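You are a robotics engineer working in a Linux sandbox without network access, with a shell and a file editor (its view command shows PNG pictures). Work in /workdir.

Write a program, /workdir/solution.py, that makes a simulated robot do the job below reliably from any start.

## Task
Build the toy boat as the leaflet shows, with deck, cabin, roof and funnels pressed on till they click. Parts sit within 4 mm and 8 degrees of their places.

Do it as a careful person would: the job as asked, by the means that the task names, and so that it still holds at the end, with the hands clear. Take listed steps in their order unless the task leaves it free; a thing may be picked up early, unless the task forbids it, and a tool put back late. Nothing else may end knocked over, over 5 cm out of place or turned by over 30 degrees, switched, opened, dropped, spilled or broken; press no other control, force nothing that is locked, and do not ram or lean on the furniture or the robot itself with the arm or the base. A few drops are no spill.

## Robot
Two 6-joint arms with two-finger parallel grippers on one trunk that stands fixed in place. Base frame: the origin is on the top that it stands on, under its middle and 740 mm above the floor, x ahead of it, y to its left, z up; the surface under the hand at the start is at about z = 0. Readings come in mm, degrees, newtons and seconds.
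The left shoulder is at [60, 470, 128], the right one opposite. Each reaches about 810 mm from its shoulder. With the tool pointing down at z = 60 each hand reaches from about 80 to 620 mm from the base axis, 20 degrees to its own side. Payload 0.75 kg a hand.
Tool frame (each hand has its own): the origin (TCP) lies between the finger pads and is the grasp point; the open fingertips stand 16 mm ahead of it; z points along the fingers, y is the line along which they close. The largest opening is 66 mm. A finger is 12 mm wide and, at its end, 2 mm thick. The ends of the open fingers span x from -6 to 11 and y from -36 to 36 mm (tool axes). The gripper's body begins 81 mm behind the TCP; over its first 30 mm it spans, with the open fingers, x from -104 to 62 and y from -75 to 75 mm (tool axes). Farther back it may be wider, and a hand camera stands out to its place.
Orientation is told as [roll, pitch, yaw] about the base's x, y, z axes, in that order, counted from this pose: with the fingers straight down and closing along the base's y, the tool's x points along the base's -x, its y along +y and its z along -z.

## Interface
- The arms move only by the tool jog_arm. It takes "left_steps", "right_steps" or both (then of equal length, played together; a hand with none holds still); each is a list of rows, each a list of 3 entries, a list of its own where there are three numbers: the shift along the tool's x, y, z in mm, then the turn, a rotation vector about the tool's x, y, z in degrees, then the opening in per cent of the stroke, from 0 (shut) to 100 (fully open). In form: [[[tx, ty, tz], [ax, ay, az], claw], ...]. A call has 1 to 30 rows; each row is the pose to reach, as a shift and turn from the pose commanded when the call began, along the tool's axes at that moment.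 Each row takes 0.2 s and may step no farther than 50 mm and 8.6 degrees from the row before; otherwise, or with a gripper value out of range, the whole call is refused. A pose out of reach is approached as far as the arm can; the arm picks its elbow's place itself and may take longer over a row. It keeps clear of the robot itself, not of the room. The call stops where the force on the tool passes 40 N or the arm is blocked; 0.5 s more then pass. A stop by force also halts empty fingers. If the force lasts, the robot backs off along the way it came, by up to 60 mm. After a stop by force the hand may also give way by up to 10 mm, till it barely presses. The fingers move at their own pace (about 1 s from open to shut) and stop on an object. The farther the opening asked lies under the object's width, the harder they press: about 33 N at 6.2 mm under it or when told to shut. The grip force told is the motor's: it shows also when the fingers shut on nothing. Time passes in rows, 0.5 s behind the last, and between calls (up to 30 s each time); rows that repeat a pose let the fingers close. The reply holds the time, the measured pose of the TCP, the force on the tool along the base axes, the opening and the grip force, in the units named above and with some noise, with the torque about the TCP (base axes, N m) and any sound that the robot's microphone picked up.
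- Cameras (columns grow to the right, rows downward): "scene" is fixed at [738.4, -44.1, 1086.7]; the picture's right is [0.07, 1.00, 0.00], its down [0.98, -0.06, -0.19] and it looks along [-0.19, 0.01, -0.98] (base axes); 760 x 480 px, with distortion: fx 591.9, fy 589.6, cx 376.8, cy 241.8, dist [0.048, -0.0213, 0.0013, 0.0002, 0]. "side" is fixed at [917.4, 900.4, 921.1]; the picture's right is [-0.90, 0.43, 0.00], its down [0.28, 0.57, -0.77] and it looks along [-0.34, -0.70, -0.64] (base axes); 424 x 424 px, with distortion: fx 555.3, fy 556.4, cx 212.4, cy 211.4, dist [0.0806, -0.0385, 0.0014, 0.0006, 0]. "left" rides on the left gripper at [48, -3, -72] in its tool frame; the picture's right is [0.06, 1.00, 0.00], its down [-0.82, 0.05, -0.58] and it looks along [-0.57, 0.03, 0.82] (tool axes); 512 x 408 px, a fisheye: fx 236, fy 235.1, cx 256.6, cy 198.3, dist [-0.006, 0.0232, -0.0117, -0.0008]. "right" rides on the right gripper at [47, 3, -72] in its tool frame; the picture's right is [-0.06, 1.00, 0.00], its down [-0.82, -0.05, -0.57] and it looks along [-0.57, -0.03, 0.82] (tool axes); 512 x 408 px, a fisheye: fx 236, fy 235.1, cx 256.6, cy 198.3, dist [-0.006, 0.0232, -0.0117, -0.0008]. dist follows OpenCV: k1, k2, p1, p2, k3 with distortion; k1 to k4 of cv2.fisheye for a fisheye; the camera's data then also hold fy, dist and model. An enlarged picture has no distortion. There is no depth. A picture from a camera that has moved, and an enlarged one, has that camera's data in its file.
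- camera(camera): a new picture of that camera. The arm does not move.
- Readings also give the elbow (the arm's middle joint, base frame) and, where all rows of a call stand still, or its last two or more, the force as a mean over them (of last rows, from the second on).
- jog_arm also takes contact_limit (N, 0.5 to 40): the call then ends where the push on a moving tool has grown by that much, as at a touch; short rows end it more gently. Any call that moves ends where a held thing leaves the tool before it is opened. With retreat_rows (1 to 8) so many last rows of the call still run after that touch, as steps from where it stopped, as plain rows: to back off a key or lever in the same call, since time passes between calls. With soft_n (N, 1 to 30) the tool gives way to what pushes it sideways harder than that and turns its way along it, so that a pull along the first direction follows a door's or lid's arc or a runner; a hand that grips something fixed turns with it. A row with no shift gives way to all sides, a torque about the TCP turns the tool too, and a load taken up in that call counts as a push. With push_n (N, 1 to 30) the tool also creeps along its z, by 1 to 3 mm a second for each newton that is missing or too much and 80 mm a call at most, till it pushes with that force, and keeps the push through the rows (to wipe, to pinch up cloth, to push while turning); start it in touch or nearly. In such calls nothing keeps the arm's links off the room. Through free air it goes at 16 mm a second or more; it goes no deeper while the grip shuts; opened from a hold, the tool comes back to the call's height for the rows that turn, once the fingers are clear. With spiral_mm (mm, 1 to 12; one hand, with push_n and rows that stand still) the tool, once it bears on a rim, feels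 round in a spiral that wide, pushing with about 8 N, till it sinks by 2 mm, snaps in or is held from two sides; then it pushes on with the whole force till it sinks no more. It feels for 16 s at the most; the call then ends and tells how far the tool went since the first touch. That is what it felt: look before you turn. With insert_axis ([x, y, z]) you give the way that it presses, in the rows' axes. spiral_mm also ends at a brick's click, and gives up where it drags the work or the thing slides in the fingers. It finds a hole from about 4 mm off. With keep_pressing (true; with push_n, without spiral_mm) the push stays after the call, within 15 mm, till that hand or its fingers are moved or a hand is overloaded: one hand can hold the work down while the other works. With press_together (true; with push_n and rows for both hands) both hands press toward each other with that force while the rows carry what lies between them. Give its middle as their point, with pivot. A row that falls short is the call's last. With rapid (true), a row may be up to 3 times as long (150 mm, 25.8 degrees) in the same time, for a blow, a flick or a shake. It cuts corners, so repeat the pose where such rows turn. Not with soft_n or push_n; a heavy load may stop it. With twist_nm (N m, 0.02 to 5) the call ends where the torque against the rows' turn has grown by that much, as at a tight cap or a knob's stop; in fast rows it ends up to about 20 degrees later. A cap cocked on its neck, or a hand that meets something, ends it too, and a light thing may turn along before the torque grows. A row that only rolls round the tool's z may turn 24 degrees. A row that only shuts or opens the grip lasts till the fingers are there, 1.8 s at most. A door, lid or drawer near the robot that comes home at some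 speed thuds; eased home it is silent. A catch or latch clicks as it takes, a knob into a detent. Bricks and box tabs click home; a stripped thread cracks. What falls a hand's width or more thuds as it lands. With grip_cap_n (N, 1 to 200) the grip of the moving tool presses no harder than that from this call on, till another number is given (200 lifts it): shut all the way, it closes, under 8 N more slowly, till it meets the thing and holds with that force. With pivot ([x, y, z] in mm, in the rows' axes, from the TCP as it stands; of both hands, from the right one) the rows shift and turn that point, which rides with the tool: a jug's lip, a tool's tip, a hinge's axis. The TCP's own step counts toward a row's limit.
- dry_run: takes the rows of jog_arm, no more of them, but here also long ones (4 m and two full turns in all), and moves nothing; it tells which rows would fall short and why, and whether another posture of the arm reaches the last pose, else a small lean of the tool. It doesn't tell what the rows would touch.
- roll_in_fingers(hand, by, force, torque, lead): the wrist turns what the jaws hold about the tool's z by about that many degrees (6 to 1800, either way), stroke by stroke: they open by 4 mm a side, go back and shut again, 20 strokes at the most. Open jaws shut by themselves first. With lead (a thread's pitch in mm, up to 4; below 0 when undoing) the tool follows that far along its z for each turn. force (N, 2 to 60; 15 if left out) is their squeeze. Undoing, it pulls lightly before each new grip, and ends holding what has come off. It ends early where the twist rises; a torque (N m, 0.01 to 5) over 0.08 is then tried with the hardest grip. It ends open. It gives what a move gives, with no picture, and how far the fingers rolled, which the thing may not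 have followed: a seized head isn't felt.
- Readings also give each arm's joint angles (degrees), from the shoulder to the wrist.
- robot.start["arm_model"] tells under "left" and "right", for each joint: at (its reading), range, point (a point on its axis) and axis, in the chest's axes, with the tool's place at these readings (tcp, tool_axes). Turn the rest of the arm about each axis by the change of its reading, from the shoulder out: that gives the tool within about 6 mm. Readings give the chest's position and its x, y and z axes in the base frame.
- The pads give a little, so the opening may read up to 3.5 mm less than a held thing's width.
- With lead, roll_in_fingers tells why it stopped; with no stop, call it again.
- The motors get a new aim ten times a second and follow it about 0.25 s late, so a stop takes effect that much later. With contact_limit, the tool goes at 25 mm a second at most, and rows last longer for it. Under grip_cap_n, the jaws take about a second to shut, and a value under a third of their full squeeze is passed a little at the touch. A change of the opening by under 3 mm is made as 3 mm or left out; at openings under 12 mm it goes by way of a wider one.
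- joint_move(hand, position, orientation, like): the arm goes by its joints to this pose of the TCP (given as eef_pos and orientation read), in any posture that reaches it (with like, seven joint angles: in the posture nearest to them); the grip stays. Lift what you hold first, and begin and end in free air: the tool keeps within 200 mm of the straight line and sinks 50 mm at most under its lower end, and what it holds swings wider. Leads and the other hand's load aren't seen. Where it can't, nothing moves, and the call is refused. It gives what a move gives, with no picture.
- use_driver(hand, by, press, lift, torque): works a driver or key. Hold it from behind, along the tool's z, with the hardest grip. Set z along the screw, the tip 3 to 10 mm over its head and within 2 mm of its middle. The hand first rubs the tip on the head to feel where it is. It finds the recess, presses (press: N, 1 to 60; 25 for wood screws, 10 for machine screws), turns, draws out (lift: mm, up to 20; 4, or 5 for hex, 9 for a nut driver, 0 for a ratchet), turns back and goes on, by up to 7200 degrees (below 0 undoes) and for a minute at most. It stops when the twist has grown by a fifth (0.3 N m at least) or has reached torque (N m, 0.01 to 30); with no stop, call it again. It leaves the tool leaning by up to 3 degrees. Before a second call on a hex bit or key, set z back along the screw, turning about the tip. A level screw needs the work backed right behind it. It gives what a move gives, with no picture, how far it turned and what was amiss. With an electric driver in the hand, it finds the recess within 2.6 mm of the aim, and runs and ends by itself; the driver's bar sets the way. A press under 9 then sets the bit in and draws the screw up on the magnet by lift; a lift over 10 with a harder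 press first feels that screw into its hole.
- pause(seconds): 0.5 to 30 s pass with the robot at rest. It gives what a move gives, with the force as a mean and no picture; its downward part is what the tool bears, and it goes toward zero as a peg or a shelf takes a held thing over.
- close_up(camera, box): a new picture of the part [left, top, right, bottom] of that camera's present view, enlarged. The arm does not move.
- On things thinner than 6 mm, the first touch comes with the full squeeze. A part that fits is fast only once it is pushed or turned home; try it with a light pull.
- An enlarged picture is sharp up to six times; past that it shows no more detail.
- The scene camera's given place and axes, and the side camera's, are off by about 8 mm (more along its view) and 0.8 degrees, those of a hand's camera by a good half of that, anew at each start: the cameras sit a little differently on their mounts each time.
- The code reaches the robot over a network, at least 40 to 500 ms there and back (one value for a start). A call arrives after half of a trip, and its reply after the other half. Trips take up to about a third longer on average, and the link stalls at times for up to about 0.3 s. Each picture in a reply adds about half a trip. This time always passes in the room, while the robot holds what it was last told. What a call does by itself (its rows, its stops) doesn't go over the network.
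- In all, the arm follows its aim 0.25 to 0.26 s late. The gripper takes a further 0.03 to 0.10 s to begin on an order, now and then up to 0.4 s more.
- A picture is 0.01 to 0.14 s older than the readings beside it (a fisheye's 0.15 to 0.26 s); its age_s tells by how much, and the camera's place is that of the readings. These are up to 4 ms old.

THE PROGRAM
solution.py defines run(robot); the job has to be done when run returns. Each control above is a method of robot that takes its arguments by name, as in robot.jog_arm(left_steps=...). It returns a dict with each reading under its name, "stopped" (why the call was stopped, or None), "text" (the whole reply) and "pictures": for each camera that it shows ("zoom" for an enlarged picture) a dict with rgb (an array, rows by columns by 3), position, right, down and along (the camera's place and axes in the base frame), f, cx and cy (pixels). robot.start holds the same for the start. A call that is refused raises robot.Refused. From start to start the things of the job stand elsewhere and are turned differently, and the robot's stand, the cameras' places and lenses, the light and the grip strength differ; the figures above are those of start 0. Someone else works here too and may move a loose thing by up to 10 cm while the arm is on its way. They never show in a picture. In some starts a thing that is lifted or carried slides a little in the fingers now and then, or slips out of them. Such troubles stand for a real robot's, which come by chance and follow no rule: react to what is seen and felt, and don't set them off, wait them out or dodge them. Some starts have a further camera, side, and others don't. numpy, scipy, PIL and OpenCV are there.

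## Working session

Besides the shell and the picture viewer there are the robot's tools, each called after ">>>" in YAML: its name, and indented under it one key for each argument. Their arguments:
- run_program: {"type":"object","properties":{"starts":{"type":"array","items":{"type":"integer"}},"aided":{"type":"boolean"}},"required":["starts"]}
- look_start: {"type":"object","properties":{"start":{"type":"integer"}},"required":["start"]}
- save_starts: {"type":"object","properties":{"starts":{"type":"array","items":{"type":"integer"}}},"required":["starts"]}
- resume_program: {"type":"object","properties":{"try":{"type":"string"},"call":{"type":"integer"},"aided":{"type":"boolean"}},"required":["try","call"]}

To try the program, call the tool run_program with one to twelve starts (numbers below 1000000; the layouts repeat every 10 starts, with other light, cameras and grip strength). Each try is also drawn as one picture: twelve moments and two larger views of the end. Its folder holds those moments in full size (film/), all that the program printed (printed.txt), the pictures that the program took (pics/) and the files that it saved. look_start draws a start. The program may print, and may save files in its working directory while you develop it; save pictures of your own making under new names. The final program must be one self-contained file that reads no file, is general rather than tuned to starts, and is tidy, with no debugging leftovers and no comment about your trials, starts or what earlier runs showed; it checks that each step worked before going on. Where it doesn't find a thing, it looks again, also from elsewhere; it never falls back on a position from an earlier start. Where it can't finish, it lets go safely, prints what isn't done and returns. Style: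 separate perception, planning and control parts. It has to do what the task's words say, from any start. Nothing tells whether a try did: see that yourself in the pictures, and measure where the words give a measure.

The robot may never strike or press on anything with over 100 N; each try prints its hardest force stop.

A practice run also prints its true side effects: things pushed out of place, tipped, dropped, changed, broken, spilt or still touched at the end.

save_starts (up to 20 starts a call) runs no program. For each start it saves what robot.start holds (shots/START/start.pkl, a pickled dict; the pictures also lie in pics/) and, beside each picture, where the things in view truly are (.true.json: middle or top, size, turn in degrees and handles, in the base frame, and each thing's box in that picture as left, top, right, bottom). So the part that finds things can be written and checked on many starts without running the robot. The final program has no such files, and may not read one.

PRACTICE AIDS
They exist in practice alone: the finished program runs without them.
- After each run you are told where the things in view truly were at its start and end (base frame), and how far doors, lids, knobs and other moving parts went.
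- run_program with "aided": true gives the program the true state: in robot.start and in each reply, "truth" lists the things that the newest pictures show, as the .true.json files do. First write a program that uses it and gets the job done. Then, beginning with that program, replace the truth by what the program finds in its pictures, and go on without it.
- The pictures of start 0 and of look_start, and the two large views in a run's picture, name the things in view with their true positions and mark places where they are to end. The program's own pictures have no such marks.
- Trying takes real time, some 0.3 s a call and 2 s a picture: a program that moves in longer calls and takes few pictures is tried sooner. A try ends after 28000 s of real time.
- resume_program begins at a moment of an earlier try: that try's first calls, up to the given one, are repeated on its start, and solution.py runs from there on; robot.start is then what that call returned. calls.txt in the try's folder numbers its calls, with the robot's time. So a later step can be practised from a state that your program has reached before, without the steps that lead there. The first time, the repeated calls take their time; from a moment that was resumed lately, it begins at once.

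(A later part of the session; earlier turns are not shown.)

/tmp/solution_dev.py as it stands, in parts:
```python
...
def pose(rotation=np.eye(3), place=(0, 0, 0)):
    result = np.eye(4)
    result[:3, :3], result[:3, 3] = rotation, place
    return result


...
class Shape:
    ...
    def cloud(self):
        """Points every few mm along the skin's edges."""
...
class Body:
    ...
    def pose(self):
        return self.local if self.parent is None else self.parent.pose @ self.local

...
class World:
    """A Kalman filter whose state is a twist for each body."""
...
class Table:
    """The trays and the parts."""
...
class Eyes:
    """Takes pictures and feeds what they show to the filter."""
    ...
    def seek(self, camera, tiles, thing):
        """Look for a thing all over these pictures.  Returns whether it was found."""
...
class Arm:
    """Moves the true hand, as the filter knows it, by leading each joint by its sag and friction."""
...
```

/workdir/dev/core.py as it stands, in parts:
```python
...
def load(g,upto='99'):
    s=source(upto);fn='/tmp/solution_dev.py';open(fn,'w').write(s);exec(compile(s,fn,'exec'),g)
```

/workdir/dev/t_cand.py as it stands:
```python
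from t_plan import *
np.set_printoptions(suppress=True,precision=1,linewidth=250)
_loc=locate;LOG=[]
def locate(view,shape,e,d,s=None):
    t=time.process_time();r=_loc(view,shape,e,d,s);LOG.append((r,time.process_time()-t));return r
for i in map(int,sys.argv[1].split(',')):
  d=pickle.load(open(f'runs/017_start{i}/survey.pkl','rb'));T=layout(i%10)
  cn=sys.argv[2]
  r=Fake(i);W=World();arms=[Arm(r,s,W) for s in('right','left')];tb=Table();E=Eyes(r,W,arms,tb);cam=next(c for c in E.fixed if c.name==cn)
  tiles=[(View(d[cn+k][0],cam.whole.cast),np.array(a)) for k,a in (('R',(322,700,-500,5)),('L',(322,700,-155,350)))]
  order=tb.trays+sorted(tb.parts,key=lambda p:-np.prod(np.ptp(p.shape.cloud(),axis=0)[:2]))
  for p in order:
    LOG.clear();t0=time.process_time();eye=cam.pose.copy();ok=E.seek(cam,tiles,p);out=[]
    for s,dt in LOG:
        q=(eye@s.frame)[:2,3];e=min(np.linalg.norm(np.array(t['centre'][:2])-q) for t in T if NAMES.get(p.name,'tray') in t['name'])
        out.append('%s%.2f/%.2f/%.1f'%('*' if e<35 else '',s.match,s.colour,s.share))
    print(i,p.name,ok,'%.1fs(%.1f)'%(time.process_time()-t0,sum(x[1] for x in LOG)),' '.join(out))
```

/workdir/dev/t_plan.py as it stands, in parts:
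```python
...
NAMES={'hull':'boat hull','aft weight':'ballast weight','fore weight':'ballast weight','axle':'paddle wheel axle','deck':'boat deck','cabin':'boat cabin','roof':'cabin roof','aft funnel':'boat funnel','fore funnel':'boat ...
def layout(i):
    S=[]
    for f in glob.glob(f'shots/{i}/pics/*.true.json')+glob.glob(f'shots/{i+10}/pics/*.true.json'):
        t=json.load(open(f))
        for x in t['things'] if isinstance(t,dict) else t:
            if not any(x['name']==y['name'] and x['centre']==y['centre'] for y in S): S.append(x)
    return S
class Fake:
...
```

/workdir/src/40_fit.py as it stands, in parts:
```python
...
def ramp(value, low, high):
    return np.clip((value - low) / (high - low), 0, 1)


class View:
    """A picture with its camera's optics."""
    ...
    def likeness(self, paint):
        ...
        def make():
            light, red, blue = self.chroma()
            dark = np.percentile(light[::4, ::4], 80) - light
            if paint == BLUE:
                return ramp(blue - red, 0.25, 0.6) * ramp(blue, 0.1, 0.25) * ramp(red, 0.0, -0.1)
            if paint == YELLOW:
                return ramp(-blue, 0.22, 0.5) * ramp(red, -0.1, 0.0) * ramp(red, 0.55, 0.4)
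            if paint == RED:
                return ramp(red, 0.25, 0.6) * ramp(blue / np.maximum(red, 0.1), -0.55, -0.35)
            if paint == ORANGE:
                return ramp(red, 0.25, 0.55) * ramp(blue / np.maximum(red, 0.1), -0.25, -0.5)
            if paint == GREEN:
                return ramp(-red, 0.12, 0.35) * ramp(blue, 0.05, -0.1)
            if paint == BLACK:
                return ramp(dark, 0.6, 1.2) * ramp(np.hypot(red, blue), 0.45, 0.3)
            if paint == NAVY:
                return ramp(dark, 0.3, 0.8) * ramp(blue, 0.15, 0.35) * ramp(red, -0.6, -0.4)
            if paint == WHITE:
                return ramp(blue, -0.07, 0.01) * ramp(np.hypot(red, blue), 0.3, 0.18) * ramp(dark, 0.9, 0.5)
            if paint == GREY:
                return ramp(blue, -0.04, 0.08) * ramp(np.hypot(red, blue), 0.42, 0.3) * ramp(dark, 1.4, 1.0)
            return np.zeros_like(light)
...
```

```bash
cd /workdir && sed -i 's/^for i in map(int,sys.argv\[1\]/import t_plan;t_plan.locate=locate\nfor i in map(int,sys.argv[1]/' dev/t_cand.py && (python dev/t_cand.py 1 scene > /tmp/a.txt & python dev/t_cand.py 5 scene > /tmp/b.txt; wait; cat /tmp/a.txt /tmp/b.txt)
```

```text
1 tray True 2.1s(1.1) *0.89/0.00/1.0 0.62/0.00/1.0 0.38/0.00/0.8 0.37/0.00/1.0 *0.88/0.00/1.0 0.40/0.00/1.0 0.37/0.00/1.0 0.52/0.00/1.0
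1 tray True 0.8s(0.8) 0.41/0.00/0.8 0.37/0.00/1.0 0.33/0.00/1.0 0.40/0.00/0.8 0.89/0.00/1.0 0.42/0.00/1.0 0.37/0.00/1.0 0.49/0.00/1.0
1 hull False 6.1s(1.7) 0.84/0.21/1.0 *0.46/0.27/1.0 0.36/0.00/1.0 0.31/0.00/1.0 0.83/0.21/1.0 *0.44/0.32/1.0 0.36/0.00/1.0 0.34/0.00/1.0
1 deck True 8.7s(1.4) 0.87/1.00/1.0 *0.57/0.65/1.0 0.52/0.00/1.0 0.53/0.00/1.0 0.38/0.00/1.0 0.32/0.00/1.0 0.33/0.00/1.0
1 axle True 7.5s(4.6) 0.85/0.91/0.7 0.85/0.91/0.7 0.44/0.28/0.7 0.41/0.06/0.7 0.34/0.14/0.6 0.33/0.13/0.7 0.38/-0.00/0.6 0.35/0.00/0.7
1 roof True 2.0s(1.2) 0.40/0.00/0.8 0.35/0.23/0.8 0.27/0.12/0.7 0.29/0.18/0.7 0.91/1.00/1.0 0.90/1.00/1.0 *0.47/0.39/1.0 *0.44/0.39/1.0
1 cabin True 3.7s(2.7) 0.57/0.42/0.9 0.58/0.26/0.9 0.57/0.27/0.9 0.32/0.26/0.9 0.83/0.64/0.9 0.56/0.43/0.9 0.58/0.26/0.9 0.56/0.26/0.9
1 orange buoy True 1.3s(0.4) 0.37/0.00/1.0 0.34/0.00/1.0 0.30/0.00/1.0 *0.94/0.95/1.0
1 white buoy True 1.1s(0.5) 0.50/0.29/1.0 0.42/0.29/1.0 0.47/0.12/1.0 0.45/0.36/1.0 0.90/0.95/1.0
1 aft weight True 4.8s(0.6) 0.83/0.96/1.0 *0.88/0.93/1.0 *0.83/0.96/1.0 *0.87/0.94/1.0 0.63/0.29/1.0 0.58/0.28/1.0 0.43/0.42/1.0 0.41/0.36/1.0
1 fore weight True 0.6s(0.6) 0.83/0.96/1.0 *0.81/0.96/1.0 0.65/0.46/1.0 0.49/0.35/1.0 0.62/0.29/1.0 0.57/0.28/1.0 0.43/0.42/1.0 0.40/0.36/1.0
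1 aft funnel True 1.8s(1.3) 0.58/-0.00/1.0 0.43/0.18/1.0 0.37/0.23/1.0 *0.72/0.77/1.0 *0.81/0.56/1.0 0.65/0.00/1.0 0.59/0.00/1.0
1 fore funnel True 1.3s(1.2) 0.57/-0.01/1.0 0.42/0.20/1.0 0.46/0.21/1.0 *0.80/0.55/1.0 0.64/0.00/1.0 0.58/0.00/1.0
1 mast True 3.9s(3.2) 0.47/0.00/0.7 0.42/0.00/0.7 0.42/0.00/0.7 0.45/0.00/0.7 *0.77/0.74/0.7 *0.77/0.75/0.7 *0.75/0.63/0.7
1 captain True 2.8s(2.2) 0.44/0.26/0.8 0.50/0.24/0.8 0.51/0.21/0.8 *0.81/0.55/0.8
5 tray True 1.9s(0.9) *0.77/0.00/1.0 *0.44/0.00/1.0 0.43/0.00/1.0 0.50/0.00/1.0 *0.84/0.00/1.0 *0.40/0.00/1.0 0.61/0.00/1.0 0.42/0.00/1.0
5 tray True 0.7s(0.7) *0.79/0.00/1.0 *0.45/0.00/1.0 0.45/0.00/1.0 0.50/0.00/1.0 0.41/0.00/1.0 0.41/0.00/1.0 0.39/0.00/1.0 0.34/0.00/1.0
5 hull True 4.3s(1.1) *0.88/0.76/1.0 0.69/0.50/1.0 0.45/0.00/1.0 0.40/0.00/0.9 *0.88/0.78/1.0 0.70/0.51/1.0 0.39/0.00/1.0 0.41/0.00/1.0
5 deck True 8.8s(2.5) *0.86/0.99/1.0 0.60/0.67/1.0 0.40/0.29/1.0 0.50/0.00/0.7 0.46/0.00/0.7 0.42/0.00/0.7 0.32/0.01/1.0 0.32/0.01/1.0
5 axle True 8.1s(5.4) *0.86/0.91/0.7 *0.86/0.93/0.7 0.48/0.27/0.6 0.48/0.25/0.6 0.39/0.13/0.7 0.37/0.08/0.7 0.39/0.00/0.7 0.35/0.11/0.7
5 roof True 2.3s(1.6) 0.37/0.27/0.8 0.33/0.22/0.7 0.27/0.14/0.7 0.47/0.00/0.6 *0.92/1.00/1.0 *0.92/1.00/1.0 *0.46/0.37/1.0
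5 cabin True 3.8s(2.8) 0.41/0.30/0.9 0.54/0.10/0.7 0.34/0.13/0.7 0.19/0.19/0.4 *0.81/0.53/0.9 *0.46/0.24/0.9 *0.75/0.51/0.9 0.59/0.08/0.7
5 orange buoy True 1.3s(0.5) 0.33/0.01/0.3 0.29/0.00/0.8 0.30/0.00/0.7 0.35/0.00/0.6 *0.94/0.88/1.0
5 white buoy True 1.1s(0.5) 0.50/0.25/1.0 0.54/0.28/1.0 0.46/0.22/0.7 0.45/0.19/0.8 *0.92/0.95/1.0
5 aft weight True 5.1s(0.7) *0.85/0.91/1.0 *0.75/0.93/1.0 *0.82/0.89/1.0 *0.76/0.93/1.0 0.70/0.43/1.0 0.64/0.48/1.0 0.79/0.41/1.0 0.66/0.47/1.0
5 fore weight True 0.7s(0.7) *0.75/0.93/1.0 *0.76/0.93/1.0 0.38/0.30/0.4 0.55/0.09/0.7 0.69/0.45/1.0 0.65/0.48/1.0 0.79/0.41/1.0 0.65/0.47/1.0
5 aft funnel False 2.0s(1.4) 0.60/-0.01/0.6 0.52/0.00/0.8 0.58/0.06/0.9 *0.87/0.19/1.0 *0.85/0.04/1.0 0.73/0.00/1.0 *0.67/0.17/1.0
5 fore funnel False 1.4s(1.4) 0.60/-0.01/0.6 0.52/0.00/0.8 0.58/0.06/0.9 *0.87/0.19/1.0 *0.85/0.04/1.0 0.73/0.00/1.0 *0.67/0.17/1.0
5 mast True 3.2s(2.4) 0.50/0.00/0.8 0.39/0.00/0.7 0.40/0.00/0.7 0.49/0.00/0.6 *0.78/0.70/0.7 *0.76/0.69/0.7 *0.79/0.74/0.7
5 captain True 3.1s(2.4) 0.70/0.18/0.7 0.49/0.55/0.6 0.45/0.40/0.6 *0.85/0.53/0.8 0.82/0.48/0.9 0.83/0.32/0.8
```

```bash
cd /workdir && grep -v "see \|truth\|^       " runs/016_start3/printed.txt | cut -c1-170 | head -150
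```

```text
== checkpoint up call 14 t 18.9 real 16
     trim True 1 calls 3s [-0.  -0.1 -2.3] -> [ 0.7 -0.1 -0.3] [ 0.1 -0.2 -0.2] sag [-0.01, -1.38, -0.46, 0.04, 0.01, 0.0]
== checkpoint hull call 32 t 51.0 real 41
   leg r t10 h-6>-55 m43/35 open 30/26
     trim True 0 calls 0s [-0.1  0.5 -1.1] -> [-0.1  0.5 -1.1] [0.1 0.2 0.3] sag [-0.01, -1.74, -0.11, 0.09, 0.03, 0.01]
== checkpoint aft weight held call 41 t 68.8 real 53
     trim False 8 calls 34s [-0.5 -1.2  2. ] -> [ 0.4 -2.3  3.2] [-0.2  0.7  0. ] sag [-0.01, -1.77, -0.21, 0.09, -0.04, 0.01]
   53 hover aft weight [-0.4  2.3  5.8] [ 0.2 -0.7 -0. ]
   54 seen aft weight [-0.5  1.5  5.8] [ 0.3 -0.7  0. ]
   55 down aft weight [ 0.7 -0.6 -0.1] [-0.3 -0.1 -0.1] F [-2.3 -2.7  3.1] w 15.1
   56 press 4 aft weight [ 0.9 -1.2 -0.6] [-0.5 -0.1  0. ] F [ 4.   4.2 13.7] w 15.1
   57 seen aft weight [ 0.5 -0.7 -0.5] [ 0.3  0.2 -0.5]
   61 after aft weight [-0.4 -0.5 -0.9] [0.7 2.  0.4]
== checkpoint aft weight call 64 t 129.1 real 101
   leg r t14 h-6>123 m41/35 open 30/26
     trim True 2 calls 10s [ 0.5  0.9 -2.6] -> [-0.3 -0.2  0.5] [ 0.2  0.4 -0.1] sag [-0.01, -1.63, -0.33, 0.09, 0.01, 0.03]
== checkpoint fore weight held call 75 t 155.3 real 116
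     trim False 8 calls 10s [ 0.1  0.6 -3.1] -> [-0.2  1.4  4.2] [-1.3 -0.2  0.2] sag [-0.01, -1.87, -0.28, 0.13, 0.02, 0.03]
   88 hover fore weight [ 0.2 -1.3  4.8] [ 1.3  0.2 -0.2]
   89 seen fore weight [ 0.2 -0.3  4.9] [ 1.3  0.1 -0.2]
   90 down fore weight [-0.  -2.3  0.2] [-0.2 -0.2  0.2] F [-6.3 -7.6  0.5] w 15.1
   91 press 4 fore weight [-0.1 -2.4 -0.2] [-0.2 -0.2  0.2] F [0.3 0.3 7. ] w 15.1
   92 seen fore weight [ 0.1 -0.8  0. ] [-0.1 -0.1 -0.1]
   96 after fore weight [-0.7 -0.3 -0.6] [-0.2  1.4 -0.9]
== checkpoint fore weight call 99 t 194.1 real 150
   leg r t10 h-6>34 m44/39 open 26/26
     trim True 2 calls 6s [-0.2  1.  -2.8] -> [-0.4 -0.6 -0.2] [ 0.4 -0.1  0.1] sag [-0.01, -1.46, -0.42, 0.13, 0.07, 0.04]
== checkpoint axle held call 109 t 215.7 real 166
     trim True 7 calls 24s [0.9 1.2 0.5] -> [-0.3 -0.2  0.2] [0.1 0.5 0.2] sag [-0.01, -1.39, -0.56, 0.13, 0.2, 0.07]
   120 hover axle [ 0.2  0.1 15.8] [-0.1 -0.5 -0.2]
   121 seen axle [ 0.  -0.1 16.1] [-0.1 -0.5 -0.4]
   122 down axle [-0.1  0.  -1. ] [-0.1 -0.3  0.1] F [1.2 3.5 9.2] w 10.8
   123 press 4 axle [ 0.1  0.1 -1. ] [-0.1 -0.3  0.1] F [-2.1 -2.7  7.7] w 10.8
   124 seen axle [ 0.  -0.1 -1. ] [-0.1 -0.4 -0. ]
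   128 after axle [ 0.1 -0.6 -0.8] [ 0.  -0.2  0.1]
== checkpoint axle call 131 t 267.4 real 212
   leg r t-10 h-6>-55 m44/41 open 43/43
     trim True 2 calls 6s [ 0.7  1.  -2.7] -> [ 0.1  0.5 -0.8] [ 0.1 -0.3  0. ] sag [-0.01, -1.48, -0.39, 0.13, 0.15, 0.07]
== checkpoint deck held call 141 t 288.1 real 225
     trim True 6 calls 21s [ 0.1  1.3 -2.6] -> [ 0.2 -0.2  1.6] [ 0.2 -0.1  0.1] sag [-0.01, -1.63, -0.26, 0.13, 0.12, 0.05]
   152 hover deck [-0.2  0.2  6.4] [-0.2  0.1 -0.1]
   153 seen deck [-0.3 -0.1  6.5] [-0.3  0.1 -0.2]
   154 down deck [-0.4  0.   2.8] [-0.4 -0.2 -0.2] F [ 4.5  4.3 15.6] w 28.9
   155 press 8 deck [-0.4  0.2  2.8] [-0.5 -0.3 -0.2] F [ 2.2  2.5 16.2] w 28.9
   ! 156 jog_arm None {'heard': 'snap'} heard: snap
   156 press 16 deck [-0.8  0.8  1.8] [-0.6 -0.2 -0.2] F [ 4.4  3.9 22.1] w 28.9
   157 press 24 deck [-1.   0.9  0.5] [-0.9 -0.2 -0.1] F [ 9.1  9.2 34.6] w 28.9
   158 press 32 deck [-1.2  1.3 -0. ] [-1.2 -0.2 -0.2] F [ 5.   7.7 36.6] w 28.9
   159 seen deck [-0.7  0.7  1.8] [-0.1 -0.6 -0.2]
   163 after deck [-0.6  0.5  2.3] [ 0.3 -0.7 -0. ]
== checkpoint deck call 166 t 343.6 real 278
   leg l t40 h-88>-55 m35/39 open 54/54
     trim True 6 calls 23s [-1.2  0.2  1.2] -> [0.  0.7 0.7] [1.  0.4 0.3] sag [0.0, -1.38, -0.63, 0.0, 0.06, 0.04]
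== checkpoint cabin held call 181 t 384.3 real 301
     trim False 8 calls 31s [ 0.7 -0.6 -3.9] -> [-0.7  0.9 -0. ] [ 0.2  0.5 -0.5] sag [-0.01, -1.53, -0.48, 0.04, -0.03, 0.04]
   194 hover cabin [ 0.9 -1.  16. ] [-0.2 -0.5  0.5]
   195 seen cabin [ 0.9 -1.2 16. ] [-0.2 -0.6  0.5]
   196 down cabin [-0.3  0.8  1. ] [ 0.2  0.1 -0.3] F [ 0.6 -1.   6.9] w 38.9
   197 press 8 cabin [-0.3  0.8  0.7] [ 0.3  0.2 -0.5] F [ 0.   1.4 13.6] w 38.9
   ! 198 jog_arm None {'heard': 'snap'} heard: snap
   198 press 16 cabin [ 0.3  0.4 -0.3] [ 0.3  0.2 -0.6] F [ 3.  -4.6 22.4] w 38.9
   199 press 24 cabin [ 0.4  0.7 -0.6] [ 0.4  0.5 -0.5] F [ 6.5 -8.8 34.5] w 38.9
   200 press 32 cabin [ 3.   1.2 -4. ] [ 0.7  0.5 -0.3] F [ 5.3 -8.2 34.8] w 38.9
   201 seen cabin [-0.1  0.2  0. ] [-0.1 -0.1 -0.8]
   205 after cabin [-0.1  0.2  0.1] [ 0.1 -0.  -0.6]
== checkpoint cabin call 208 t 454.0 real 365
   leg l t35 h-88>-55 m42/41 open 64/64
     trim True 0 calls 0s [ 0.4  0.1 -1.1] -> [ 0.4  0.1 -1.1] [0.2 0.  0.3] sag [-0.01, -1.55, -0.45, 0.01, 0.03, 0.06]
== checkpoint roof held call 217 t 472.4 real 378
     trim False 8 calls 26s [-1.   0.1 -1.9] -> [ 0.6  0.8 -2.2] [-0.1 -0.3  0. ] sag [-0.01, -1.53, -0.29, 0.05, -0.11, 0.08]
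   230 hover roof [-0.5 -0.8 10.2] [ 0.1  0.3 -0. ]
   231 seen roof [-0.6 -0.7 10.2] [ 0.2  0.2 -0.1]
   232 down roof [ 0.5 -0.3  1.6] [-0.1  0.2  0.1] F [-0.3  0.4  9. ] w 49.1
   233 press 8 roof [ 0.2 -0.3  1.3] [0.  0.4 0.2] F [ 3.2 -5.  15.1] w 49.1
   ! 234 jog_arm None {'heard': 'snap'} heard: snap
   234 press 16 roof [ 0.3 -0.5  0.1] [0.  0.5 0.2] F [ 3.8 -4.9 25.7] w 49.1
   235 press 24 roof [ 0.5 -0.6 -0.1] [0.1 0.9 0.3] F [ 5.7 -8.6 33.2] w 49.1
   ! 236 jog_arm stopped in row 6 (left hand): the force on the tool passed its limit at 40 N (the readings are from after the stop); the commanded pose is now the measur
   236 press 32 roof [ 2.6 -0.5 -3.6] [0.1 0.9 0.3] F [-0.7  1.   2.8] w 49.1
   237 seen roof [ 1.6 -0.2  0.5] [ 0.1 -0.1  0.2]
   241 after roof [1.  0.2 0.6] [-0.3 -0.1  0.1]
== checkpoint roof call 244 t 535.6 real 437
   leg l t35 h-43>-40 m44/36 open 35/35
     trim False 8 calls 17s [ 3.2 -0.1 -6.4] -> [ 1.1 -1.1 -1. ] [-0.3 -1.1  0.8] sag [-0.01, -0.48, 0.07, 0.05, 0.02, 0.1]
== checkpoint aft funnel held call 261 t 571.1 real 459
     trim True 0 calls 0s [-0.2 -0.1 -1.4] -> [-0.2 -0.1 -1.4] [-0.2  0.1 -0.2] sag [-0.01, -0.36, 0.15, 0.01, -0.04, 0.08]
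   265 hover aft funnel [ 0.4 -0.  15.9] [ 0.2 -0.1  0.2]
   266 seen aft funnel [ 0.5  0.1 15.5] [ 0.2 -0.2  0.2]
   267 down aft funnel [ 0.6  0.1 -0.3] [0.2 0.1 0.4] F [ 1.2 -2.4  4.8] w 19.4
   268 press 8 aft funnel [-0.1  0.1 -0.7] [0.3 0.4 0.6] F [-1.4  2.  11.4] w 19.4
   ! 269 jog_arm None {'heard': 'snap'} heard: snap
   269 press 16 aft funnel [ 0.3  0.1 -1.8] [0.5 0.4 0.9] F [ 4.2 -6.1 22.7] w 19.4
   270 press 24 aft funnel [ 0.5  0.2 -2.6] [0.7 0.6 1.2] F [ 6.3 -8.9 30.1] w 19.4
   ! 271 jog_arm stopped in row 6 (left hand): the force on the tool passed its limit at 40 N (the readings are from after the stop); the commanded pose is now the measur
   271 press 32 aft funnel [ 1.   1.  -4.3] [0.8 0.5 1.4] F [-1.2  0.8  4. ] w 19.7
   272 seen aft funnel [-0.3 -0.  -0.2] [0.8 0.1 1.3]
   276 after aft funnel [0.5 0.7 0.1] [ 0.6 -0.3  0. ]
== checkpoint aft funnel call 279 t 606.8 real 494
   leg l t25 h1>-55 m43/42 open 35/35
     trim False 8 calls 24s [ 1.8 -0.2 -2. ] -> [ 1.1 -1.5  0.5] [-1.4 -1.1  0.4] sag [-0.01, -0.21, -0.05, -0.12, 0.05, 0.12]
== checkpoint fore funnel held call 296 t 649.3 real 519
     trim True 1 calls 6s [-1.   0.6  3. ] -> [-0.3  0.2  1.9] [-0.9 -0.4  0. ] sag [0.0, 0.03, -0.11, -0.19, 0.06, 0.15]
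   301 hover fore funnel [ 0.3  0.3 12.6] [ 0.9  0.4 -0. ]
   302 seen fore funnel [ 0.1  0.3 12.5] [ 1.   0.5 -0. ]
   303 down fore funnel [ 0.7 -0.2 -0.5] [-0.1  0.1  0.2] F [ 2.4 -4.1  2.9] w 19.4
   304 press 8 fore funnel [ 0.8 -0.6 -0.9] [-0.3  0.2  0.2] F [ 2.3 -3.7 13.6] w 19.4
   ! 305 jog_arm None {'heard': 'snap'} heard: snap
   305 press 16 fore funnel [ 1.1 -0.2 -1.9] [-0.1  0.1  0.1] F [ 1.6 -3.6 24.5] w 19.4
   306 press 24 fore funnel [ 0.9  0.6 -2.9] [ 0.1  0.1 -0.2] F [ 1.4 -4.1 28.4] w 19.4
   ! 307 jog_arm stopped in row 5 (left hand): the force on the tool passed its limit at 44 N (the readings are from after the stop); the commanded pose is now the measur
   307 press 32 fore funnel [ 1.   0.5 -3.3] [-0.2 -0.3 -0.5] F [0.3 0.5 2.5] w 19.7
   308 seen fore funnel [ 0.1 -0.4 -1.1] [-0.1 -0.  -0.5]
   ! 309 jog_arm None {'heard': 'snap'} heard: snap
   312 after fore funnel [ 0.1 -0.  -0.6] [-0.2 -0.2 -0. ]
== checkpoint fore funnel call 315 t 692.8 real 565
   leg l t29 h-103>-70 m41/41 open 31/31
     trim False 8 calls 18s [ 0.6 -1.6  0. ] -> [ 2.3 -0.9  0.3] [ 0.  -2.  -0.2] sag [0.0, -0.33, -0.21, -0.19, -0.07, 0.18]
== checkpoint captain held call 332 t 728.7 real 591
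     trim True 1 calls 7s [ 0.7  0.2 -3.5] -> [-0.  -0.2 -1.3] [-0.2 -0.2 -0. ] sag [0.0, -0.28, -0.26, -0.19, 0.01, 0.2]
   338 hover captain [ 0.2  0.3 12.8] [0.2 0.2 0. ]
   339 seen captain [ 0.3  0.4 13. ] [0.1 0.1 0. ]
   340 down captain [-0.1  0.2 -0.1] [0.  0.2 0. ] F [ 0.7 -0.3  7.1] w 16.2
   341 press 4 captain [-0.9  0.1 -0.2] [0.  0.5 0.1] F [ 0.2 -1.2  7.8] w 16.2
   342 seen captain [-1.8  0.3 -0.3] [0.2 0.6 0.1]
   346 after captain [-0.7 -0.8  0.2] [-0.4  0.5 -0. ]
== checkpoint captain call 349 t 767.5 real 634
   leg l t10 h-28>-55 m45/45 open 32/32
     trim True 3 calls 14s [ 1.2 -1.2 -2.2] -> [ 0.7 -0.6 -0.6] [-0.8 -1.6 -0. ] sag [0.0, -0.19, -0.19, -0.17, -0.02, 0.18]
== checkpoint mast held call 360 t 797.9 real 655
     trim False 8 calls 25s [-0.4  0.8 -2.3] -> [-0.3 -1.4  1.8] [-0.7  0.7 -0.3] sag [0.0, -0.01, -0.32, -0.14, 0.03, 0.18]
   372 hover mast [ 0.4  1.6 16.7] [ 0.7 -0.7  0.3]
   373 seen mast [ 0.1  1.8 17.2] [ 0.8 -0.4  0.3]
   374 down mast [-0.  -0.  -0.6] [-0.   0.1  0.2] F [-0.6  0.1  0.5] w 17.6
   375 press 4 mast [-0.  -0.3 -0.9] [-0.   0.1  0.2] F [ 0.8 -2.3  8.3] w 17.6
   376 seen mast [-0.4 -0.5 -0.5] [0.4 0.2 0.1]
   380 after mast [-0.5 -0.3  0.5] [-1.  0.  0.]
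== checkpoint mast call 383 t 855.9 real 716
```

```bash
cd /workdir && python - <<'E'
import json,glob
for i in (0,1,6):
    f=sorted(glob.glob(f'shots/{i}/pics/*scene.true.json'))[0];t=json.load(open(f))
    print(i,type(t),list(t) if isinstance(t,dict) else '')
    for x in (t['things'] if isinstance(t,dict) else t):
        if i==0 or 'buoy' in x['name'] or 'leaf' in x['name']: print('  ',json.dumps(x)[:330])
E
grep -o "stopped in row.*" runs/016_start3/printed.txt | head -1; cat dev/leaf.py; sed -n 236,238p runs/016_start3/calls.txt | cut -c1-600
```

```text
0 <class 'dict'> ['time_s', 'things']
   {"name": "boat hull", "centre": [494.0, -88.0, 20.0], "size": [210.0, 70.0, 40.0], "yaw": 85.0, "tilt": 0, "foot_top_z": [0.0, 40.0], "box": [281, 205, 399, 247]}
   {"name": "ballast weight", "centre": [594.0, -323.0, 15.0], "size": [30.0, 16.0, 22.0], "yaw": 175.0, "tilt": 0, "foot_top_z": [4.0, 26.0], "box": [207, 280, 219, 298]}
   {"name": "ballast weight", "centre": [598.0, -274.0, 15.0], "size": [30.0, 16.0, 22.0], "yaw": 175.0, "tilt": 0, "foot_top_z": [4.0, 26.0], "box": [234, 281, 246, 298]}
   {"name": "paddle wheel axle", "centre": [477.0, -285.0, 31.0], "size": [107.0, 52.0, 52.0], "yaw": 175.0, "tilt": 0, "foot_top_z": [5.0, 57.0], "box": [215, 190, 249, 254]}
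   {"name": "boat mast", "centre": [412.0, 262.0, 51.0], "size": [19.0, 19.0, 93.0], "yaw": 97.0, "tilt": 0, "foot_top_z": [4.0, 97.0], "box": [523, 159, 541, 178]}
   {"name": "toy captain", "centre": [467.0, 268.0, 25.0], "size": [18.0, 18.0, 41.0], "yaw": 97.0, "tilt": 0, "foot_top_z": [4.0, 45.0], "box": [526, 196, 541, 210]}
   {"name": "orange lifebuoy", "centre": [530.0, 268.0, 9.0], "size": [33.0, 31.0, 10.0], "yaw": 97.0, "tilt": 0, "foot_top_z": [4.0, 14.0], "box": [525, 230, 544, 247]}
   {"name": "white lifebuoy", "centre": [594.0, 275.0, 9.0], "size": [33.0, 31.0, 10.0], "yaw": 97.0, "tilt": 0, "foot_top_z": [4.0, 14.0], "box": [532, 263, 551, 281]}
   {"name": "boat deck", "centre": [498.0, -394.0, 22.0], "size": [210.0, 70.0, 35.0], "yaw": 175.0, "tilt": 0, "foot_top_z": [4.0, 39.0], "box": [151, 184, 195, 297]}
   {"name": "boat cabin", "centre": [599.0, 168.0, 24.0], "size": [66.0, 40.0, 39.0], "yaw": 97.0, "tilt": 0, "foot_top_z": [4.0, 43.0], "box": [464, 262, 506, 292]}
   {"name": "cabin roof", "centre": [520.0, 159.0, 15.0], "size": [76.0, 50.0, 22.0], "yaw": 97.0, "tilt": 0, "foot_top_z": [4.0, 26.0], "box": [452, 219, 497, 252]}
   {"name": "boat funnel", "centre": [429.0, 123.0, 22.0], "size": [21.0, 21.0, 36.0], "yaw": 97.0, "tilt": 0, "foot_top_z": [4.0, 40.0], "box": [445, 179, 459, 195]}
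   {"name": "boat funnel", "centre": [422.0, 180.0, 22.0], "size": [21.0, 21.0, 36.0], "yaw": 97.0, "tilt": 0, "foot_top_z": [4.0, 40.0], "box": [475, 174, 491, 190]}
   {"name": "boat leaflet", "centre": [196.0, 156.0, 133.0], "size": [420.0, 193.0, 265.0], "yaw": 87.0, "tilt": 0, "foot_top_z": [0.0, 265.0], "box": [348, -2, 608, 122]}
   {"name": "small red t-shirt", "centre": [204.0, -254.0, 11.0], "corners": [[304.0, -164.0, 17.0], [101.0, -157.0, 2.0], [104.0, -349.0, 10.0], [299.0, -342.0, 19.0]], "top_z": 34.0, "own_corners": [[95.0, -281.0, 12.0], [95.0, -207.0, 8.0], [174.0, -188.0, 9.0], [176.0, -319.0, 11.0]], "lies_open": 0.27, "neck": [92.0, -259.0, 8
   {"name": "cabin parts tray", "centre": [510.0, 203.0, 9.0], "size": [220.0, 270.0, 18.0], "yaw": 97.0, "tilt": 0, "foot_top_z": [0.0, 18.0], "box": [427, 152, 573, 311]}
1 <class 'dict'> ['time_s', 'things']
   {"name": "orange lifebuoy", "centre": [515.0, 262.0, 9.0], "size": [33.0, 31.0, 10.0], "yaw": 95.0, "tilt": 0, "foot_top_z": [4.0, 14.0], "box": [422, 229, 437, 244]}
   {"name": "white lifebuoy", "centre": [579.0, 267.0, 9.0], "size": [33.0, 31.0, 10.0], "yaw": 95.0, "tilt": 0, "foot_top_z": [4.0, 14.0], "box": [430, 257, 446, 273]}
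   {"name": "boat leaflet", "centre": [193.0, 72.0, 133.0], "size": [420.0, 193.0, 265.0], "yaw": 89.0, "tilt": 0, "foot_top_z": [0.0, 265.0], "box": [187, 7, 420, 164]}
6 <class 'dict'> ['time_s', 'things']
   {"name": "orange lifebuoy", "centre": [542.0, 268.0, 9.0], "size": [33.0, 31.0, 10.0], "yaw": 94.0, "tilt": 0, "foot_top_z": [4.0, 14.0], "box": [508, 197, 526, 213]}
   {"name": "white lifebuoy", "centre": [606.0, 272.0, 9.0], "size": [33.0, 31.0, 10.0], "yaw": 94.0, "tilt": 0, "foot_top_z": [4.0, 14.0], "box": [529, 221, 547, 238]}
   {"name": "boat leaflet", "centre": [190.0, 73.0, 133.0], "size": [420.0, 193.0, 265.0], "yaw": 83.0, "tilt": 0, "foot_top_z": [0.0, 265.0], "box": [205, -2, 453, 190]}
stopped in row 6 (left hand): the force on the tool passed its limit at 40 N (the readings are from after the stop); the commanded pose is now the measured one {} stopped in row 6 (left hand): the force on the tool passed its limit at 40 N (the readings are from after the stop); the commanded pose is now the measured one
from fit1 import *
import glob
core.load(globals(),'59')
ims=[]
for i in map(int,sys.argv[2:]):
    s=pickle.load(open(f'shots/{i}/start.pkl','rb'))
    cam=sys.argv[1]
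    if cam not in s['pictures']: continue
    S={}
    for f in glob.glob(f'shots/{i}/pics/*.true.json'):
        t=json.load(open(f));T=t['things'] if isinstance(t,dict) else t
        for x in T: S[x['name']]=x
    v=View(s['pictures'][cam]);L=truth_pose(S['boat leaflet']);k=1.5 if cam=='side' else 0.9
    im=cv2.resize((255*(v.rgb[...,::-1]/255)**.6).astype(np.uint8),None,fx=k,fy=k,interpolation=cv2.INTER_CUBIC)
    def line(P,c):
        p=(v.project(carry(inverse(v.told),np.array(P,float)))*k).astype(np.int32);cv2.polylines(im,[p],False,c,1,cv2.LINE_AA)
    line(carry(L,[(210,-96,0),(210,38,265),(-210,38,265),(-210,-96,0),(210,-96,0),(210,96,0),(210,38,265)]),(0,0,255))
    for side in('left','right'):
        P=np.array(s['arm_model'][side]['point'])+s['chest position'];d=P[3]-P[1];ax=np.array(s['arm_model'][side]['axis'][1])
        b=P[1]+turn(-ax*11.3*DEG)@unit(d)*300
        line([P[1],b,P[3],P[5],s[side+'_eef_pos']],(0,255,0))
    ims.append(im)
mont(ims,'v/a.png',2 if cam=='side' else 2)
236 521.0 s jog_arm
237 521.3 s close_up
238 523.3 s jog_arm
```

```bash
cd /workdir && python - <<'E'
s=open('src/40_fit.py').read()
s=s.replace("ramp(blue - red, 0.25, 0.6) * ramp(blue, 0.1, 0.25) * ramp(red, 0.0, -0.1)","ramp(blue - red, 0.15, 0.45) * ramp(blue, 0.08, 0.2) * ramp(red, 0.03, -0.05)")
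s=s.replace("ramp(dark, 0.6, 1.2) * ramp(np.hypot(red, blue), 0.45, 0.3)","ramp(dark, 0.25, 1.0) * ramp(np.hypot(red, blue), 0.5, 0.35)")
open('src/40_fit.py','w').write(s)
E
cat > dev/t_cand.py <<'E'
from t_plan import *
np.set_printoptions(suppress=True,precision=1,linewidth=250)
_loc=locate;LOG=[]
def locate(view,shape,e,d,s=None):
    t=time.process_time();r=_loc(view,shape,e,d,s);LOG.append((r,time.process_time()-t));return r
import t_plan;t_plan.locate=locate
for i in map(int,sys.argv[1].split(',')):
  d=pickle.load(open(f'runs/017_start{i}/survey.pkl','rb'));T=layout(i%10)
  cn=sys.argv[2]
  if cn not in d: continue
  r=Fake(i);W=World();arms=[Arm(r,s,W) for s in('right','left')];tb=Table();E=Eyes(r,W,arms,tb);cam=next(c for c in E.fixed if c.name==cn)
  tiles=[(View(d[cn+k][0],cam.whole.cast),np.array(a)) for k,a in (('R',(322,700,-500,5)),('L',(322,700,-155,350)))]
  order=tb.trays+sorted(tb.parts,key=lambda p:-np.prod(np.ptp(p.shape.cloud(),axis=0)[:2]));off=np.zeros(2);out=[];t0=time.process_time()
  for p in order:
    LOG.clear();eye=cam.pose.copy();ok=E.seek(cam,tiles,p);good=[];bad=[]
    C=[np.array(t['centre'][:2]) for t in T if NAMES.get(p.name,'tray') in t['name']]
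    if p in tb.trays: off=min((p.pose[:2,3]-c for c in C),key=np.linalg.norm);continue
    for s,dt in LOG:
        q=(eye@s.frame)[:2,3]-off;e=min(np.linalg.norm(c-q) for c in C)
        (good if e<24 else bad).append((s.match+s.colour,s.match,s.colour))
    f=lambda L:'%.0f+%.0f'%tuple(100*np.array(max(L)[1:])) if L else '-'
    out.append('%s%s %s/%s'%(p.name.split()[-1][:3],'' if ok else '!',f(good),f(bad)))
  print(i,off,'%.0fs'%(time.process_time()-t0),'|'.join(out),flush=True)
E
(python dev/t_cand.py 0,1,2,3,4,5 scene > /tmp/a.txt & python dev/t_cand.py 6,7,8,9,11,16 scene > /tmp/b.txt; wait; cat /tmp/a.txt /tmp/b.txt)
```

```text
0 [ 6.8 -3.2] 59s hul 89+78/64+51|dec 92+100/59+63|axl 84+91/42+27|roo 92+100/30+22|cab 91+62/47+51|buo 95+99/23+0|buo 91+97/40+34|wei 82+99/66+52|wei 81+99/67+51|fun 76+89/49+20|fun 77+87/65+0|mas 80+72/44+0|cap 89+64/54+12
1 [-37.6  -6.1] 51s hul 87+60/63+37|dec 88+100/58+64|axl 85+91/45+29|roo 91+100/49+38|cab 83+64/59+61|buo 94+95/34+0|buo 90+95/46+32|wei 87+96/67+38|wei 83+97/66+38|fun 81+81/41+35|fun 73+90/44+35|mas 78+75/55+0|cap 82+58/46+38
2 [7.1 2.4] 47s hul 88+91/70+62|dec 88+79/62+52|axl 88+94/45+32|roo 92+99/50+0|cab 83+53/55+41|buo 94+98/41+0|buo 90+99/49+30|wei 82+99/82+39|wei 80+99/81+38|fun 80+93/49+41|fun 79+86/54+31|mas 80+78/59+0|cap 87+55/61+23
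3 [1.5 7.2] 61s hul 86+61/62+37|dec 88+99/57+63|axl 83+91/41+28|roo 92+100/27+17|cab 80+69/50+52|buo 94+92/26+0|buo 92+93/40+25|wei 84+95/65+35|wei 80+93/61+42|fun 80+84/45+22|fun 85+65/65+0|mas 76+79/49+0|cap 85+52/43+24
4 [  17.3 -518.3] 65s hul -/88+75|dec -/88+100|axl -/86+95|roo -/88+100|cab -/90+59|buo -/95+99|buo 49+14/89+95|wei -/86+96|wei -/81+95|fun -/79+88|fun -/76+89|mas -/81+75|cap -/90+65
5 [14.8  8.9] 50s hul 89+95/70+63|dec 86+98/60+67|axl 86+93/48+25|roo 92+100/38+27|cab 81+53/41+30|buo 94+88/34+0|buo 92+95/53+28|wei 85+91/79+41|wei 75+93/79+41|fun 88+52/59+20|fun 87+30/61+20|mas 79+75/51+0|cap 85+53/48+55
6 [  -0.5 -548.3] 56s hul -/87+91|dec -/87+84|axl -/86+93|roo -/90+100|cab -/78+52|buo -/94+98|buo 41+27/88+98|wei -/86+99|wei -/81+98|fun -/79+92|fun -/84+84|mas -/85+80|cap -/88+60
7 [-16.    2.7] 41s hul 84+95/64+64|dec 88+90/62+61|axl 87+94/39+24|roo 91+100/41+19|cab 87+73/50+38|buo 94+99/35+0|buo 89+100/42+30|wei 87+99/76+36|wei 82+99/73+36|fun 82+93/55+22|fun 80+91/56+21|mas 81+77/62+0|cap 86+56/68+19
8 [  4.7 -12.2] 58s hul 88+92/71+73|dec 88+99/56+62|axl 85+94/42+31|roo 87+100/33+27|cab 90+55/59+21|buo 95+99/37+0|buo 82+95/44+14|wei 85+100/46+43|wei 79+99/65+35|fun 75+89/41+46|fun 77+84/40+46|mas 79+76/46+0|cap 89+68/42+29
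9 [-0.6 19.5] 58s hul 89+92/66+61|dec 89+100/61+65|axl 86+92/47+28|roo 91+99/36+11|cab 89+63/62+34|buo 95+98/39+0|buo 91+97/49+36|wei 87+97/76+49|wei 81+98/74+53|fun 77+89/46+41|fun 77+88/52+20|mas 79+78/49+0|cap 89+53/57+26
11 [26.3 12.8] 58s hul 88+85/66+54|dec 86+100/61+66|axl 86+97/45+31|roo 51+40/90+100|cab -/79+66|buo -/94+95|buo -/91+96|wei 88+94/74+40|wei 77+97/74+40|fun -/80+86|fun -/81+82|mas -/78+74|cap -/87+51
16 [ -35.6 -583.6] 55s hul -/87+75|dec -/87+100|axl -/83+91|roo -/89+100|cab -/86+63|buo -/94+95|buo 43+27/90+92|wei -/84+98|wei -/83+98|fun -/79+89|fun -/73+83|mas -/75+74|cap -/86+53
```

```bash
cd /workdir && grep " see " runs/016_start3/printed.txt | python -c "
import sys,re,collections,numpy as np
D=collections.defaultdict(list)
for l in sys.stdin:
    m=re.match(r'\s*see (\d+) (\w+) (.*?) m([\d.]+) c(-?[\d.]+) s([\d.]+)',l);D[m[3]].append([float(m[k]) for k in (4,5,6)])
for k,v in D.items():
    v=np.array(v);print(k,len(v),'m',np.sort(v[:,0])[[0,len(v)//2,-1]],'c',np.sort(v[:,1])[[0,len(v)//2,-1]],'s',np.sort(v[:,2])[[0,len(v)//2,-1]])
"; grep " see " runs/016_start3/printed.txt | head -12 | cut -c1-140; ls runs/016_start3 | head -8;  du -sh runs; df -h /workdir | tail -1
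```

```text
hull 9 m [0.8  0.85 0.88] c [0.05 0.85 1.  ] s [0.06 0.17 0.73]
aft weight 7 m [0.72 0.76 0.9 ] c [0.27 0.5  0.8 ] s [0.82 1.   1.  ]
fore weight 7 m [0.73 0.76 0.85] c [0.34 0.52 1.  ] s [0.82 1.   1.  ]
hull+ 45 m [0.67 0.78 0.93] c [-0.04  0.62  1.  ] s [0.02 0.12 0.58]
axle 7 m [0.83 0.87 0.88] c [0.76 0.79 0.89] s [0.44 0.45 0.56]
deck 22 m [0.78 0.86 0.91] c [0.67 0.88 0.99] s [0.16 0.38 0.92]
cabin 12 m [0.76 0.84 0.88] c [0.   0.18 0.42] s [0.16 0.6  0.7 ]
roof 17 m [0.74 0.85 0.94] c [0.39 0.77 1.  ] s [0.17 0.58 0.97]
aft funnel 7 m [0.68 0.75 0.81] c [-0.01  0.57  0.71] s [0.76 0.87 1.  ]
fore funnel 7 m [0.67 0.75 0.81] c [0.03 0.39 0.79] s [0.76 0.88 1.  ]
captain 7 m [0.66 0.72 0.76] c [0.07 0.3  0.36] s [0.63 0.76 0.87]
mast 7 m [0.66 0.73 0.76] c [0.25 0.37 0.44] s [0.67 0.74 0.75]
     see 17 right hull m0.88 c0.99 s0.73 [ 2.5 -2.9  1.2] [-1.7  0.3  2.8] 0.4s
     see 19 right hull m0.87 c1.00 s0.61 [-0.3  0.4  0.7] [ 0.2  0.1 -0. ] 0.3s
     see 26 right hull m0.85 c0.85 s0.52 [-0.1  1.2 -1.5] [ 2.2 -0.  -0.6] 0.3s
     see 31 right hull m0.88 c1.00 s0.69 [ 0.3 -0.1  0.2] [-0.3 -0.2  0.2] 0.3s
     see 35 right aft weight m0.72 c0.56 s1.00 [ 0.6  0.4 -0.9] [0.8 0.7 1.1] 0.3s
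     see 37 right aft weight m0.73 c0.47 s1.00 [-0.4  0.4 -0.5] [ 0.6 -0.  -0.1] 0.2s
     see 43 right aft weight m0.76 c0.27 s1.00 [-0.5  0.2  0.3] [ 1.8  0.  -0.4] 0.2s
     see 43 right hull m0.87 c1.00 s0.17 [0.  2.  0.8] [ 0.6 -0.6  0.2] 0.1s
     see 45 right aft weight m0.79 c0.49 s1.00 [-0.  0.  0.] [ 0.1 -0.2 -0.3] 0.2s
     see 45 right hull m0.83 c0.29 s0.06 [-0.4  0.3 -0.1] [0.1 0.1 0.1] 0.1s
     see 54 right aft weight m0.77 c0.50 s1.00 [0. 0. 0.] [ 0.  -0.  -0.1] 0.2s
     see 54 right hull m0.80 c0.15 s0.07 [0.2 0.7 0.1] [-0.2 -0.1 -0.5] 0.1s
calls.txt
cp_aft_funnel.pkl
cp_aft_funnel_held.pkl
cp_aft_weight.pkl
cp_aft_weight_held.pkl
cp_axle.pkl
cp_axle_held.pkl
cp_cabin.pkl
1.2G	runs
/dev/vda        252G  2.8G   79G   4% /
```

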